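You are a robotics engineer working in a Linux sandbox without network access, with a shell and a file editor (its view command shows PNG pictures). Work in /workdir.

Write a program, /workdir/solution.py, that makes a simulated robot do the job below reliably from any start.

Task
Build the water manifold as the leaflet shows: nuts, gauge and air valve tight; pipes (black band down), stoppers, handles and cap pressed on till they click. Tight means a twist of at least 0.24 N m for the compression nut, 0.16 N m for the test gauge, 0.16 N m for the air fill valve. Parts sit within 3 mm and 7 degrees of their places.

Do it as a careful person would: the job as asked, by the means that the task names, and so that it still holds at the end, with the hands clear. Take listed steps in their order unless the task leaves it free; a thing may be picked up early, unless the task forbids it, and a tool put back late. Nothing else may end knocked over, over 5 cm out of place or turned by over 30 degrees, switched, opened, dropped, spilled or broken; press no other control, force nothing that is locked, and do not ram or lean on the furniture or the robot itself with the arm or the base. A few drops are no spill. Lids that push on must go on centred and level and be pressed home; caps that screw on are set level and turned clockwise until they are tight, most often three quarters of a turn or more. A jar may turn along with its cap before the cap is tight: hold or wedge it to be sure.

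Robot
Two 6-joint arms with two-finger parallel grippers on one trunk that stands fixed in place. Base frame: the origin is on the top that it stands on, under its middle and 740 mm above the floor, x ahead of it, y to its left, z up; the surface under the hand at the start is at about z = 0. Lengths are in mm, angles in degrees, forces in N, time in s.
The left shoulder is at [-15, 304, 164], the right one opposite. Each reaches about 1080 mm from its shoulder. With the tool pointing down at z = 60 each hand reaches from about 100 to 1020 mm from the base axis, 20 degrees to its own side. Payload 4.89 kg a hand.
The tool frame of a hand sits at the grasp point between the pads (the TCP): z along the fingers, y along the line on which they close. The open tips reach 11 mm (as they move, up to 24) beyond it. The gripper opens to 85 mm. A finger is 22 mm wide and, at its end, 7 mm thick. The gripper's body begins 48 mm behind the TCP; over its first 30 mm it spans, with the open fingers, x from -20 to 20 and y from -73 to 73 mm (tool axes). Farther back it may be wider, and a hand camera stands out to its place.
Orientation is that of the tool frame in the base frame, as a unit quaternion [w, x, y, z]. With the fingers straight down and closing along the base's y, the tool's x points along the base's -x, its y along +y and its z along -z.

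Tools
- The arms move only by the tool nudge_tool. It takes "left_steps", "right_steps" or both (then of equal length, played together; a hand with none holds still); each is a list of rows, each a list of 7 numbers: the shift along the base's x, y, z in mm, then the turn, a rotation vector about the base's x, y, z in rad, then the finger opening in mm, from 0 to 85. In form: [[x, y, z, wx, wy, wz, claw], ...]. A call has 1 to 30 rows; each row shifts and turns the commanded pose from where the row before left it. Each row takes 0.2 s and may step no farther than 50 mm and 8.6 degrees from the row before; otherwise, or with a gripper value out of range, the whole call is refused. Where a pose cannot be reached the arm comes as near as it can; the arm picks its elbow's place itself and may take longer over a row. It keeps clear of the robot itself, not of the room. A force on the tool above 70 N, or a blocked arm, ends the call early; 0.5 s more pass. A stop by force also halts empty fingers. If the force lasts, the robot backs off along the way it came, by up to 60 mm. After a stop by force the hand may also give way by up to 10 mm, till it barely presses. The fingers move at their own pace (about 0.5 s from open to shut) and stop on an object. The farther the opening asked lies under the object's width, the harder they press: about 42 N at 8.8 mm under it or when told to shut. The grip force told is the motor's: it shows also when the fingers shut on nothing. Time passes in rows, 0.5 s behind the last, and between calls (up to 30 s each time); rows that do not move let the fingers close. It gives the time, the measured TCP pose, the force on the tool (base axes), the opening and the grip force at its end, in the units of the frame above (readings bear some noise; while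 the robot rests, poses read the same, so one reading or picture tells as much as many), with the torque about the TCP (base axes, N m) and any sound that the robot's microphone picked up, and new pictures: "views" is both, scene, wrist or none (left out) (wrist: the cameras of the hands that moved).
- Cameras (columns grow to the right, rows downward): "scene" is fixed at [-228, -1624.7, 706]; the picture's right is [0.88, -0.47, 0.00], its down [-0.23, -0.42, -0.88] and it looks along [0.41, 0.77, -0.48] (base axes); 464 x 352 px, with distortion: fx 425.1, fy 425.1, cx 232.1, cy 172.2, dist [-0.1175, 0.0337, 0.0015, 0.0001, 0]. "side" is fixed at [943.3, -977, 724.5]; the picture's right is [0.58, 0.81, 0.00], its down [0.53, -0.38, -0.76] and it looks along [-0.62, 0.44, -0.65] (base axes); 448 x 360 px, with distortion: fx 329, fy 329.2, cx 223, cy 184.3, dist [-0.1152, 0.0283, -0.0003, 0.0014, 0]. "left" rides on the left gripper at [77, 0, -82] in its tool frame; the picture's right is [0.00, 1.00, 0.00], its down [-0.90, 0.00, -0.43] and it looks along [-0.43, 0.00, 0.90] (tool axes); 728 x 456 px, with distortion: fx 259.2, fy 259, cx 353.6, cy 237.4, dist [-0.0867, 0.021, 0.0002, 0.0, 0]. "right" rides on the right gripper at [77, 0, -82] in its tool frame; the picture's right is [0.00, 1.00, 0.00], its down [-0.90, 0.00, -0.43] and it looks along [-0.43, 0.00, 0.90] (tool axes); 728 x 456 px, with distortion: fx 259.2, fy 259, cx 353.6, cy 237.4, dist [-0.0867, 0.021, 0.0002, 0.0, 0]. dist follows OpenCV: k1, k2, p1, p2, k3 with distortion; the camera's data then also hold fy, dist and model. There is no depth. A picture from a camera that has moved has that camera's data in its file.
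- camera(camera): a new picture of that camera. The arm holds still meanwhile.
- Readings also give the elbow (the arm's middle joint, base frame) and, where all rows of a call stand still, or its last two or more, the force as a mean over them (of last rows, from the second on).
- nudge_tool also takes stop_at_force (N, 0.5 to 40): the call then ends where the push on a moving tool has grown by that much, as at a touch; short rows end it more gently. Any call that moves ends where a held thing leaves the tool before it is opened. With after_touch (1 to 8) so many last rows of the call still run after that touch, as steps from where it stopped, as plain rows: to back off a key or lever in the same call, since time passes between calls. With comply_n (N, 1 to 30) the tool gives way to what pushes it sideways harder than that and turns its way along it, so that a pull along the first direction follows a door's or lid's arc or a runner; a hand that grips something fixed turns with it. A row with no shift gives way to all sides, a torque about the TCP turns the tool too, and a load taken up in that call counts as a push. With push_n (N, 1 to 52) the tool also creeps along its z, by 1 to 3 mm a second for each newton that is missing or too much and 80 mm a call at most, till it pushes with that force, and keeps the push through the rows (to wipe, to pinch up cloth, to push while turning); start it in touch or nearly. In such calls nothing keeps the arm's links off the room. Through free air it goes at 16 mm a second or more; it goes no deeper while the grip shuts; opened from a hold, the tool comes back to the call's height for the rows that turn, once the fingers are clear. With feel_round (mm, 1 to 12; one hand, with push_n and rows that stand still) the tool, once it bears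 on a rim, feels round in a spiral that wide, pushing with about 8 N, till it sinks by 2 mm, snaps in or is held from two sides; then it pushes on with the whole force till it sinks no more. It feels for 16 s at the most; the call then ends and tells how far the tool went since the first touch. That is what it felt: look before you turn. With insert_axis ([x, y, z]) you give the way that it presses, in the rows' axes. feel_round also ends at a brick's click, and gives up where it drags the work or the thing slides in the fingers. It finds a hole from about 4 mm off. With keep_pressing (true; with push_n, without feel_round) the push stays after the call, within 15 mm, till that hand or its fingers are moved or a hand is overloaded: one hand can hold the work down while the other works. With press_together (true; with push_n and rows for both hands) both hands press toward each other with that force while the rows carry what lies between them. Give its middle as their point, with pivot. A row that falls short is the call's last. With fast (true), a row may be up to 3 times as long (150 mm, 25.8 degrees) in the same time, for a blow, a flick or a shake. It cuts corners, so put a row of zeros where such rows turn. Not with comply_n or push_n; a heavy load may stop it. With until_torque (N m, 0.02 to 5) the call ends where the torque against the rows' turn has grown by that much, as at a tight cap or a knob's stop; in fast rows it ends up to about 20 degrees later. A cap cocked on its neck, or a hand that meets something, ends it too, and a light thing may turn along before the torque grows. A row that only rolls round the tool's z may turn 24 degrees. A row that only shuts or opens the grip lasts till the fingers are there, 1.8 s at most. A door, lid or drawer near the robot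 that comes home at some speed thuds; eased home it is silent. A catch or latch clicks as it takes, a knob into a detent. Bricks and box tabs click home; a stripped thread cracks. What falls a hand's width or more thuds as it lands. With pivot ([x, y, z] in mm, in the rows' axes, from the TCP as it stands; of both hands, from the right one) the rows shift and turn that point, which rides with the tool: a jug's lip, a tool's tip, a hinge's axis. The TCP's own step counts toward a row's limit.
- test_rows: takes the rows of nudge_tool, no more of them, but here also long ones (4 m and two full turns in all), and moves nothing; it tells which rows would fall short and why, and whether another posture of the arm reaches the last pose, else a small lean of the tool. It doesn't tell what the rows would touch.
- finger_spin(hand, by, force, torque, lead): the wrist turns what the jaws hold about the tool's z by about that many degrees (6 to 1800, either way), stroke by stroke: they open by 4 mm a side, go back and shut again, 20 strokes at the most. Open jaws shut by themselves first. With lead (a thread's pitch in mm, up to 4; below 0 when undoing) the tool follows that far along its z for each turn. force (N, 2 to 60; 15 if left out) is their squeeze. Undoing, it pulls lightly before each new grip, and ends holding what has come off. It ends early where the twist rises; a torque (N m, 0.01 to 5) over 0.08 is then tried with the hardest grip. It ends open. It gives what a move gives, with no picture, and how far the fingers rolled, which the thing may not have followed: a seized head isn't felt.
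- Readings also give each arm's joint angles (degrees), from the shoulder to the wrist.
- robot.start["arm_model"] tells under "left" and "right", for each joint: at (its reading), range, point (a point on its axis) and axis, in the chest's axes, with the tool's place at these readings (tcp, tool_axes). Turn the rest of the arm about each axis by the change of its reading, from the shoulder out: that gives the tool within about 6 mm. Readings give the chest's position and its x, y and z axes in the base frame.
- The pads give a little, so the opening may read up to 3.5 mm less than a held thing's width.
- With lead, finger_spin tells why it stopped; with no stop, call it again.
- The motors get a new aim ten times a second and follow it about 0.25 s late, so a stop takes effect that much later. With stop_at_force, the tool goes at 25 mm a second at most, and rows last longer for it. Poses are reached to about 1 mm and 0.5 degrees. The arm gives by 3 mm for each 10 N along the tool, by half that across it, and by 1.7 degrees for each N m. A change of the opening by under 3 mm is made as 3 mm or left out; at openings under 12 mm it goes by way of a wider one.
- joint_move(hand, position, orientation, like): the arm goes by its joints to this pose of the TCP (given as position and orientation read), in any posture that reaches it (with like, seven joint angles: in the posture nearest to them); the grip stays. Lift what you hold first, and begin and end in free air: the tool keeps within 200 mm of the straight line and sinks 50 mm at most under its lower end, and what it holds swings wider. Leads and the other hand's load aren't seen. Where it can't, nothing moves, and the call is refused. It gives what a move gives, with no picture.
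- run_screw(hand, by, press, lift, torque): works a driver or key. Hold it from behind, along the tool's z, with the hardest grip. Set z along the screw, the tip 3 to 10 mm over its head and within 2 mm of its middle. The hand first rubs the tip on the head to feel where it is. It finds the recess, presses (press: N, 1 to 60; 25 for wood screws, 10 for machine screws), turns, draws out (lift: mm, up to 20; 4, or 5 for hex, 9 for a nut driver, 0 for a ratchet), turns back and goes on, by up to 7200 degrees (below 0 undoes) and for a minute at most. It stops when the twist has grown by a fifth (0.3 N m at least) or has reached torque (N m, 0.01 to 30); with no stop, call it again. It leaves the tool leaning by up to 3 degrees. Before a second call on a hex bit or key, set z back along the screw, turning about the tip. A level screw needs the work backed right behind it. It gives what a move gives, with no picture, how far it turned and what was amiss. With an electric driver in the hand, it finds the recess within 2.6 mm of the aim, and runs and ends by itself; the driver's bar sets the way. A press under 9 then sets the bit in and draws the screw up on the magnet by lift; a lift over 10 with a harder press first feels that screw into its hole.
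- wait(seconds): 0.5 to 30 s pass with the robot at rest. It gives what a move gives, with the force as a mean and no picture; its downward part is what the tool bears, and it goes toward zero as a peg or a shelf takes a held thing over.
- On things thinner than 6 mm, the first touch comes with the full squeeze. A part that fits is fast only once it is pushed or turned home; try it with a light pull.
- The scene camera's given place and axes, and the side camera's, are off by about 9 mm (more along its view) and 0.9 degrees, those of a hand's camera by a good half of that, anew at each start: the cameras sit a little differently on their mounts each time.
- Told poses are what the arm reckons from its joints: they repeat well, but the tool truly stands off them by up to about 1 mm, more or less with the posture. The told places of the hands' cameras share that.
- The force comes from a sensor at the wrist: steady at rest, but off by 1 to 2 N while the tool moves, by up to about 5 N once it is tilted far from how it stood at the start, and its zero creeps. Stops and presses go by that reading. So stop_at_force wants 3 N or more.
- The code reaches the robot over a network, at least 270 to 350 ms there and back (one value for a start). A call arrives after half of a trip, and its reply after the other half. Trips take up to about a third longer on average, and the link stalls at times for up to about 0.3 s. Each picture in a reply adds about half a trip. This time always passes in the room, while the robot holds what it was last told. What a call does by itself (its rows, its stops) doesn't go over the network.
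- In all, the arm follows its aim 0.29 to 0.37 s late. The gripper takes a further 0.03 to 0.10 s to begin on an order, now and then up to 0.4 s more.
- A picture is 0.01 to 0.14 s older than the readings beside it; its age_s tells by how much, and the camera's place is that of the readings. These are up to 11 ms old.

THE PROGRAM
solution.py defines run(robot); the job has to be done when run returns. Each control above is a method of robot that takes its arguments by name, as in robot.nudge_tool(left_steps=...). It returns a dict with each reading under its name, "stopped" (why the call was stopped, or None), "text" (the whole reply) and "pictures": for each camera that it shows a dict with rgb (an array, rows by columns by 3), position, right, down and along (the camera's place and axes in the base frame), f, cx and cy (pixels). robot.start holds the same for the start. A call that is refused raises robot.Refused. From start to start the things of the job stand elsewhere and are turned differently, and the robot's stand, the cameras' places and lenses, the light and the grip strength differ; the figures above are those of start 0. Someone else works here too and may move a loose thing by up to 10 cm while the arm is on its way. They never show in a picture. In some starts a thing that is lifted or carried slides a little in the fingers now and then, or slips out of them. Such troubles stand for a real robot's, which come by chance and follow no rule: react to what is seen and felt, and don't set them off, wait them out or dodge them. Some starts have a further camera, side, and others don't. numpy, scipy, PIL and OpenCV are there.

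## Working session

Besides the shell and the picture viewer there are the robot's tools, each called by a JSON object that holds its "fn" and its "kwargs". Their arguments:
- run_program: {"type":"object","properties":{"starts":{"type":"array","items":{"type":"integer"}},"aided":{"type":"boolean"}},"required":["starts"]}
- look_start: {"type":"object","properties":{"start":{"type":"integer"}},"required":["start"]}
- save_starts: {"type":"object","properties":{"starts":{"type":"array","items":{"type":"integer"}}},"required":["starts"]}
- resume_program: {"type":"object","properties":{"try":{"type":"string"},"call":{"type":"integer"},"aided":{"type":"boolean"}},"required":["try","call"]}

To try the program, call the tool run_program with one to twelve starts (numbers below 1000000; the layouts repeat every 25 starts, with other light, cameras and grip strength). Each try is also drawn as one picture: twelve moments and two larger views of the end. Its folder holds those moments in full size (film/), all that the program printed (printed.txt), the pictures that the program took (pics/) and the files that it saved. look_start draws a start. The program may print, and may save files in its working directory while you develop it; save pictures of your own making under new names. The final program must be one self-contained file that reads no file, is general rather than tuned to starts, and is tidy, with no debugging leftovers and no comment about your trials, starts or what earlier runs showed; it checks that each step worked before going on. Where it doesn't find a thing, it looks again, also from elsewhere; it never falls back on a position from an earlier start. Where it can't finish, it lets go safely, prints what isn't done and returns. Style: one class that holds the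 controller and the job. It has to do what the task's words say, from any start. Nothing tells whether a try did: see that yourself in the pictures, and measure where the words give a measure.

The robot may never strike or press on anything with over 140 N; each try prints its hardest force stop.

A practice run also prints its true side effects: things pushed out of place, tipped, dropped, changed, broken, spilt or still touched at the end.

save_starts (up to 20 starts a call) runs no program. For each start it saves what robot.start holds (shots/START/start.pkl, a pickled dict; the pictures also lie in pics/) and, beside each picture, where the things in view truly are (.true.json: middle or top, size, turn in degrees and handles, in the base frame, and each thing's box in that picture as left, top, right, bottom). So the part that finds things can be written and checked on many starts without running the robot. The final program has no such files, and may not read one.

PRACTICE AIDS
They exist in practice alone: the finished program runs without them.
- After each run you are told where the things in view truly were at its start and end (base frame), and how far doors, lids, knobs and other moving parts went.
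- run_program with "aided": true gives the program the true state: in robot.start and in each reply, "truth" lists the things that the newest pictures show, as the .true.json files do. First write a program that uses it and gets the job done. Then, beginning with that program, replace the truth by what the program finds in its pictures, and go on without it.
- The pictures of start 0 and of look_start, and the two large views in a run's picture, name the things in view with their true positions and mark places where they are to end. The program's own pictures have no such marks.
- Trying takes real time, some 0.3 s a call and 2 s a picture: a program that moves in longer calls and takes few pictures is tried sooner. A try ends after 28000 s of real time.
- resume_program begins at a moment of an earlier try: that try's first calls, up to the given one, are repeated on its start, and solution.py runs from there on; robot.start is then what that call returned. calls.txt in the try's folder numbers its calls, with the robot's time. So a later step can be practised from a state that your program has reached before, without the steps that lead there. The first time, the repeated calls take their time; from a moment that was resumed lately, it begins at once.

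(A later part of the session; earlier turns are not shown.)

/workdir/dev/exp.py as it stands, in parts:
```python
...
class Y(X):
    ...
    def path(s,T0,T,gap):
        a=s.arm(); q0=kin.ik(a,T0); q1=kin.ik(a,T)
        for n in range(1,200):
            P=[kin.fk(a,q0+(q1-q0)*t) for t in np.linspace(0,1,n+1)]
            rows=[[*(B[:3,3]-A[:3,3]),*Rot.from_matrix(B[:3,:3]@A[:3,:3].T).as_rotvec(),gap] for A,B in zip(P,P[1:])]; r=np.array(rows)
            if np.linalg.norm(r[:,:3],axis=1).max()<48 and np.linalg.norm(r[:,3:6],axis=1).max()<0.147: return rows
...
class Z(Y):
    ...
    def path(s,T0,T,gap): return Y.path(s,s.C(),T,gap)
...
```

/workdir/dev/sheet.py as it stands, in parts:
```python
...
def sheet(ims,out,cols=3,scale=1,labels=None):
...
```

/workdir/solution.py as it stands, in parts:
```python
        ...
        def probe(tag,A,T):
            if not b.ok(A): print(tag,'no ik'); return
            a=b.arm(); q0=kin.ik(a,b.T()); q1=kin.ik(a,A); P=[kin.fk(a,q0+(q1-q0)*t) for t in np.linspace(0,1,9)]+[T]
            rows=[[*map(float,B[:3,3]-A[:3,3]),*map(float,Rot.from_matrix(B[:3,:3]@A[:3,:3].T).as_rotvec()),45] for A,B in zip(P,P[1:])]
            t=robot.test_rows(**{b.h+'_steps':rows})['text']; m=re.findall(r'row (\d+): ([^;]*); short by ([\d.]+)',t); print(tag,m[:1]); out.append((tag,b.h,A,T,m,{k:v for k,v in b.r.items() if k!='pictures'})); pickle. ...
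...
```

View /workdir/tmp/c.png

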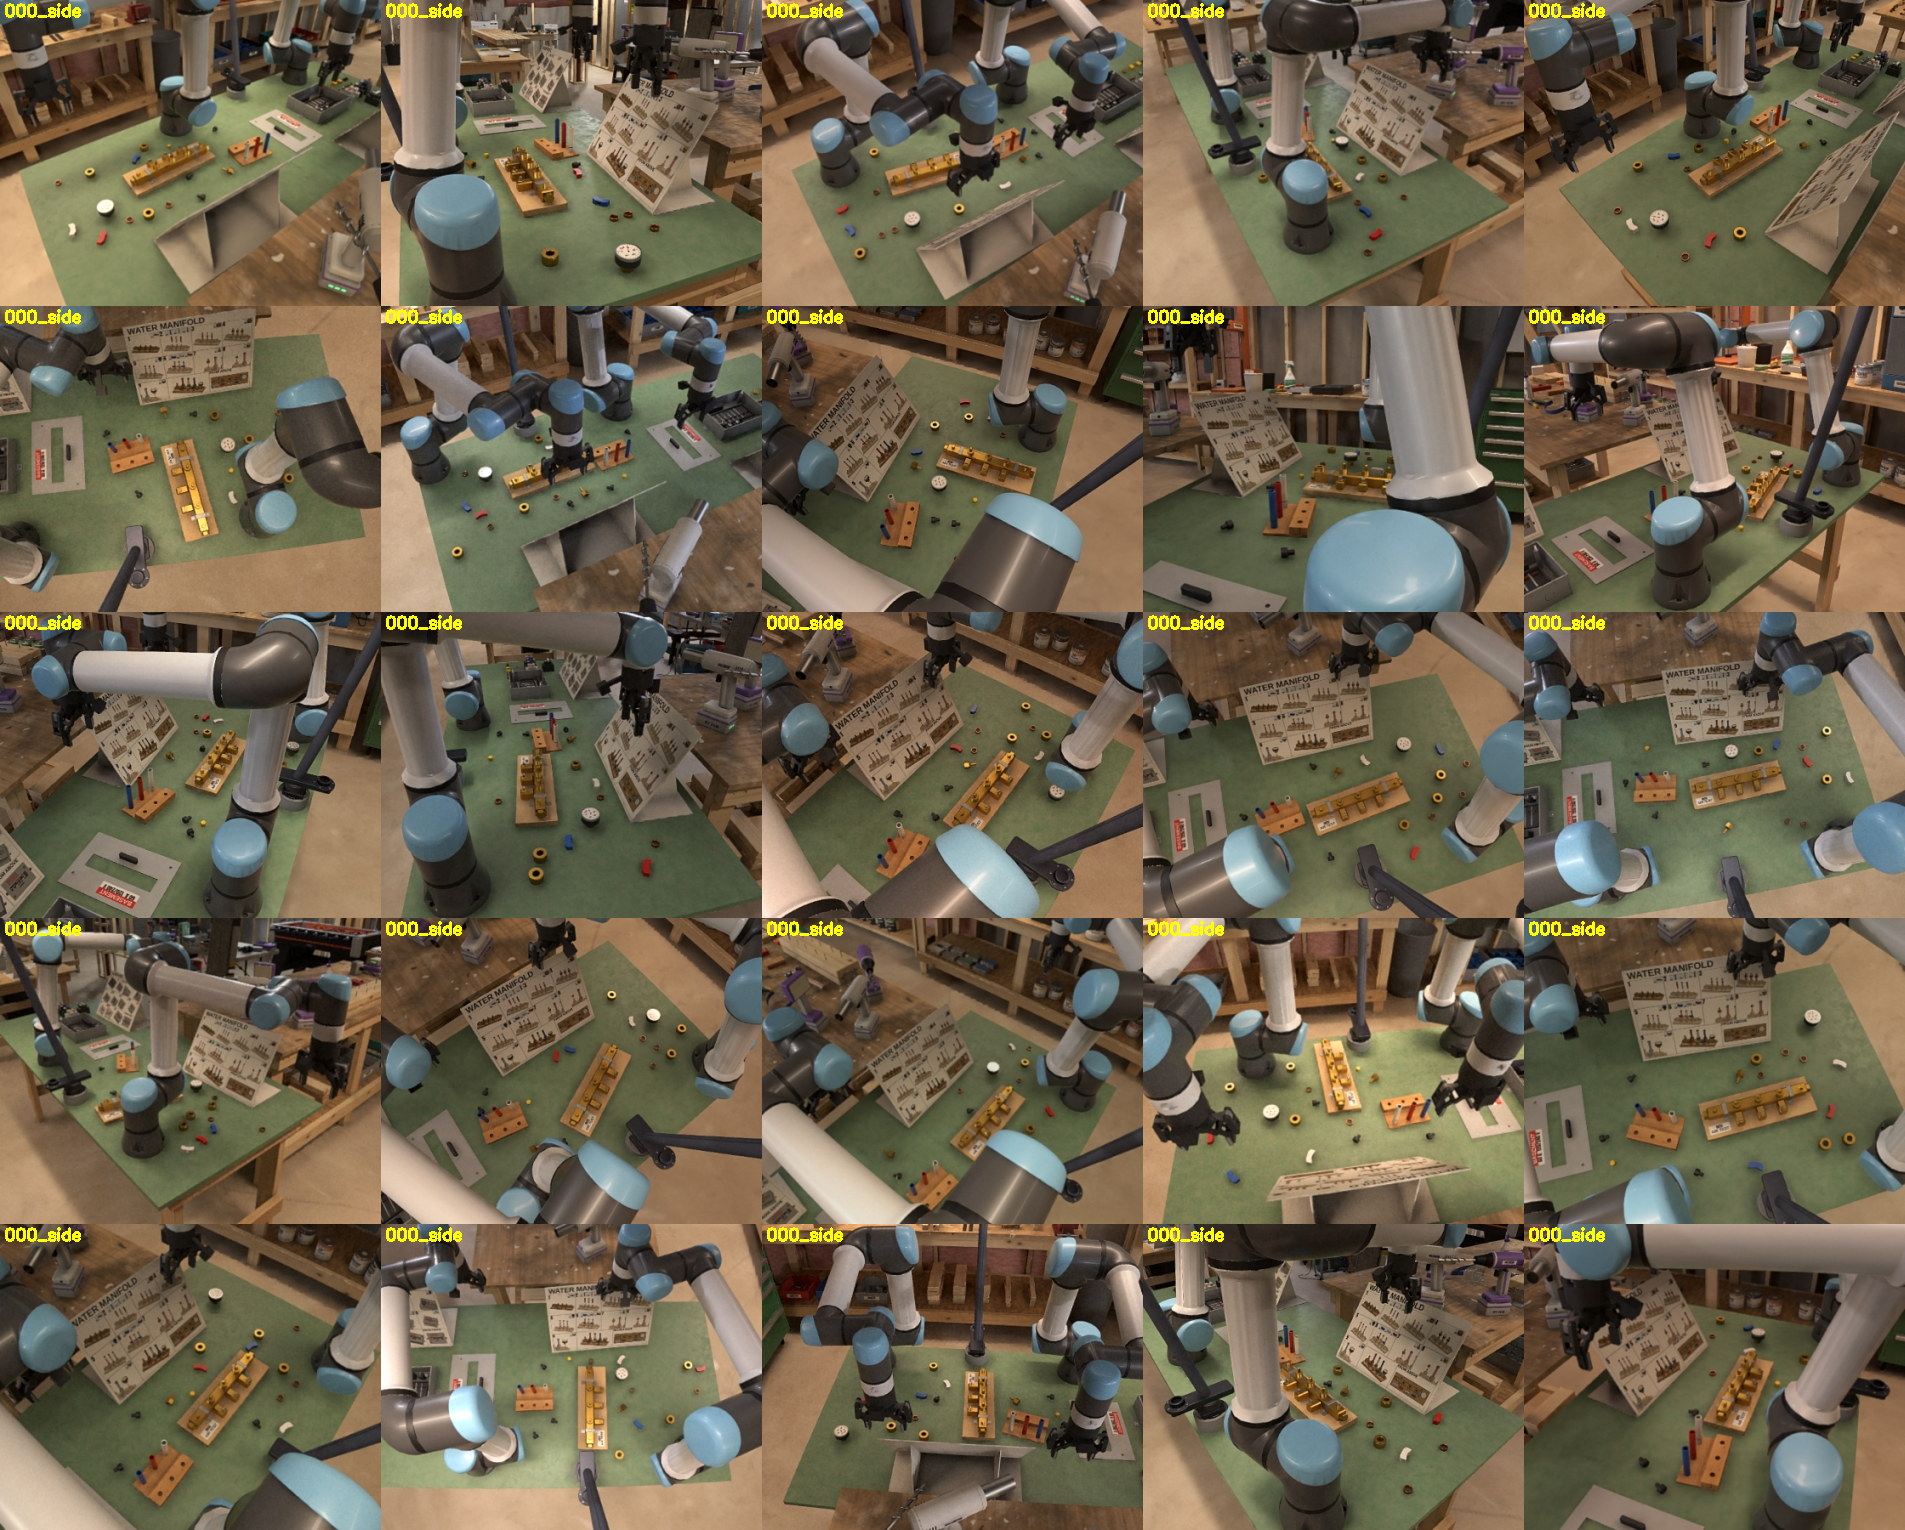

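```bash
cd /workdir; grep -E "turn |back |more|truth water|nut" runs/009_start51/log.txt | sed -E 's/ \([0-9.]+s\)//; s/head pan.*//' | cut -c1-150 | awk 'NR<14 || NR>66' | head -50; python3 - <<'E'
import pickle
for f in ('runs/009_start1/probe.pkl','runs/008_start151/probe.pkl'):
    P=pickle.load(open(f,'rb')); print(len(P),P[0][:2],P[0][4:5],len(P[0])); print([p[0] for p in P[::6]])
E
```

```text
   locate nut [ 0.3  -0.01  0.89] 0.77
91 turn 156.4 [300.5, 6.2, 91.1] F [0.4, -1.3, 1.4] T [-0.1, -0.15, 0.08] g 34.0 72.4 
93 back 160.7 [300.6, 13.7, 91.9] F [0.6, -0.5, -0.1] T [0.16, -0.01, -0.05] g 33.6 72.6 
94 turn 162.9 [300.5, 6.0, 91.8] F [2.4, -1.2, 2.2] T [-0.09, -0.27, 0.05] g 33.6 71.7 
95 back 166.6 [300.7, 13.8, 91.8] F [1.7, -0.3, -0.2] T [-0.07, 0.02, -0.04] g 31.5 43.2 
96 turn 168.8 [300.8, 6.1, 91.4] F [2.0, -2.0, 1.7] T [-0.09, -0.17, 0.07] g 31.5 43.0 
97 back 173.1 [300.8, 13.7, 91.7] F [3.1, -2.9, -0.3] T [0.23, 0.0, -0.05] g 31.5 43.1 
98 turn 175.3 [301.1, 5.8, 91.6] F [2.5, -1.1, 1.4] T [-0.01, -0.16, 0.03] g 31.5 42.9 
99 back 179.6 [300.5, 13.7, 91.8] F [3.6, -2.0, -0.3] T [0.03, 0.07, -0.03] g 31.5 43.5 
100 turn 181.8 [300.5, 6.1, 91.7] F [2.7, -0.9, 1.0] T [-0.1, -0.15, 0.09] g 31.5 43.3 
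101 back 186.0 [300.4, 13.6, 91.9] F [0.3, -1.0, -0.5] T [0.19, 0.01, -0.05] g 31.5 43.4 
102 turn 188.2 [300.6, 5.9, 91.7] F [2.6, -1.0, 1.3] T [-0.16, -0.28, 0.02] g 31.5 43.7 
103 back 192.6 [301.0, 14.0, 91.6] F [3.2, -2.2, -0.4] T [0.19, -0.02, 0.03] g 31.5 43.6 
165 more 364.4 [300.2, 11.0, 86.5] F [-2.5, 0.3, 1.3] T [-0.14, 0.07, 0.05] g 32.8 74.4 
166 more 366.0 [300.7, 10.9, 86.6] F [-1.4, 1.9, 0.5] T [-0.03, -0.02, -0.22] g 32.3 73.6 
86 (('mast', 30, 0), 'right') ([('9', "the arm would meet the robot's body", '108.0')],) 6
[('mast', 30, 0), ('mast', 100, 150), ('mast', 300, 0), ('lean', 20, 30, 160), ('lean', 20, 60, 160), ('lean', 70, 45, 160), ('lean', 170, 30, 160), ('lean', 170, 60, 160), ('own', 30, 20, -1), ('own', 40, 0, -1), ('own', 50, -20, 1), ('own', 50, 45, -1), ('own', 60, 45, 1), ('other', 20, 1), ('other', 40, -1)]
119 (105, 30) (array([[-8.65784269e-01,  2.35965853e-02, -4.99860781e-01,
         1.61143663e+02],
       [ 2.04352423e-02,  9.99721562e-01,  1.17982926e-02,
        -3.69872688e+02],
       [ 5.00000000e-01,  0.00000000e+00, -8.66025404e-01,
         2.35884573e+01],
       [ 0.00000000e+00,  0.00000000e+00,  0.00000000e+00,
         1.00000000e+00]]),) 6
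[105, 105, 125, 125, 150, 150, 180, 180, 180, 220, 220, 220, 220, 220, 260, 260, 260, 260, 260, 260]
```

```bash
cd /workdir; cat > tmp/col.py <<'E'
import sys,pickle,numpy as np,cv2; sys.path[:0]=['/workdir']; from sheet import sheet
ims=[]
for n,k in ((0,3),(1,4),(5,4),(9,5),(12,3),(18,4)):
    rgb=pickle.load(open(f'runs/006_start{n}/shots.pkl','rb'))[k][1]['rgb']
    L=np.log(cv2.GaussianBlur(rgb.astype(np.float32),(0,0),0.8)+12); a=L[...,0]-L[...,1]; b=L[...,2]-L[...,1]
    g=(a<-0.03)&(b<-0.1)&(L[...,1]>4); a0,b0,l0=np.median(a[g]),np.median(b[g]),np.median(L[...,1][g]); print(n,a0.round(2),b0.round(2),np.exp(l0).round(),np.percentile(a[g]-a0,[1,10,90,99]).round(2),np.percentile(b[g]-b0,[1,10,90,99]).round(2))
    ims+=[rgb[...,::-1],cv2.applyColorMap(np.clip((a-a0)*400+128,0,255).astype(np.uint8),cv2.COLORMAP_JET),cv2.applyColorMap(np.clip((b-b0)*300+128,0,255).astype(np.uint8),cv2.COLORMAP_JET)]
sheet([i[:340] for i in ims],'tmp/a.png',3,0.85)
E
python3 tmp/col.py
```

```text
0 -0.05 -0.36 148.0 [-0.05 -0.03  0.02  0.02] [-0.04 -0.02  0.03  0.08]
1 -0.06 -0.32 139.0 [-0.05 -0.02  0.02  0.03] [-0.03 -0.02  0.03  0.16]
5 -0.06 -0.35 127.0 [-0.05 -0.03  0.02  0.03] [-0.04 -0.02  0.03  0.07]
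9 -0.04 -0.35 105.0 [-0.02 -0.01  0.01  0.01] [-0.03 -0.02  0.02  0.16]
12 -0.05 -0.32 119.0 [-0.04 -0.02  0.01  0.02] [-0.03 -0.02  0.02  0.09]
18 -0.04 -0.38 138.0 [-0.03 -0.01  0.01  0.01] [-0.03 -0.02  0.04  0.1 ]
```

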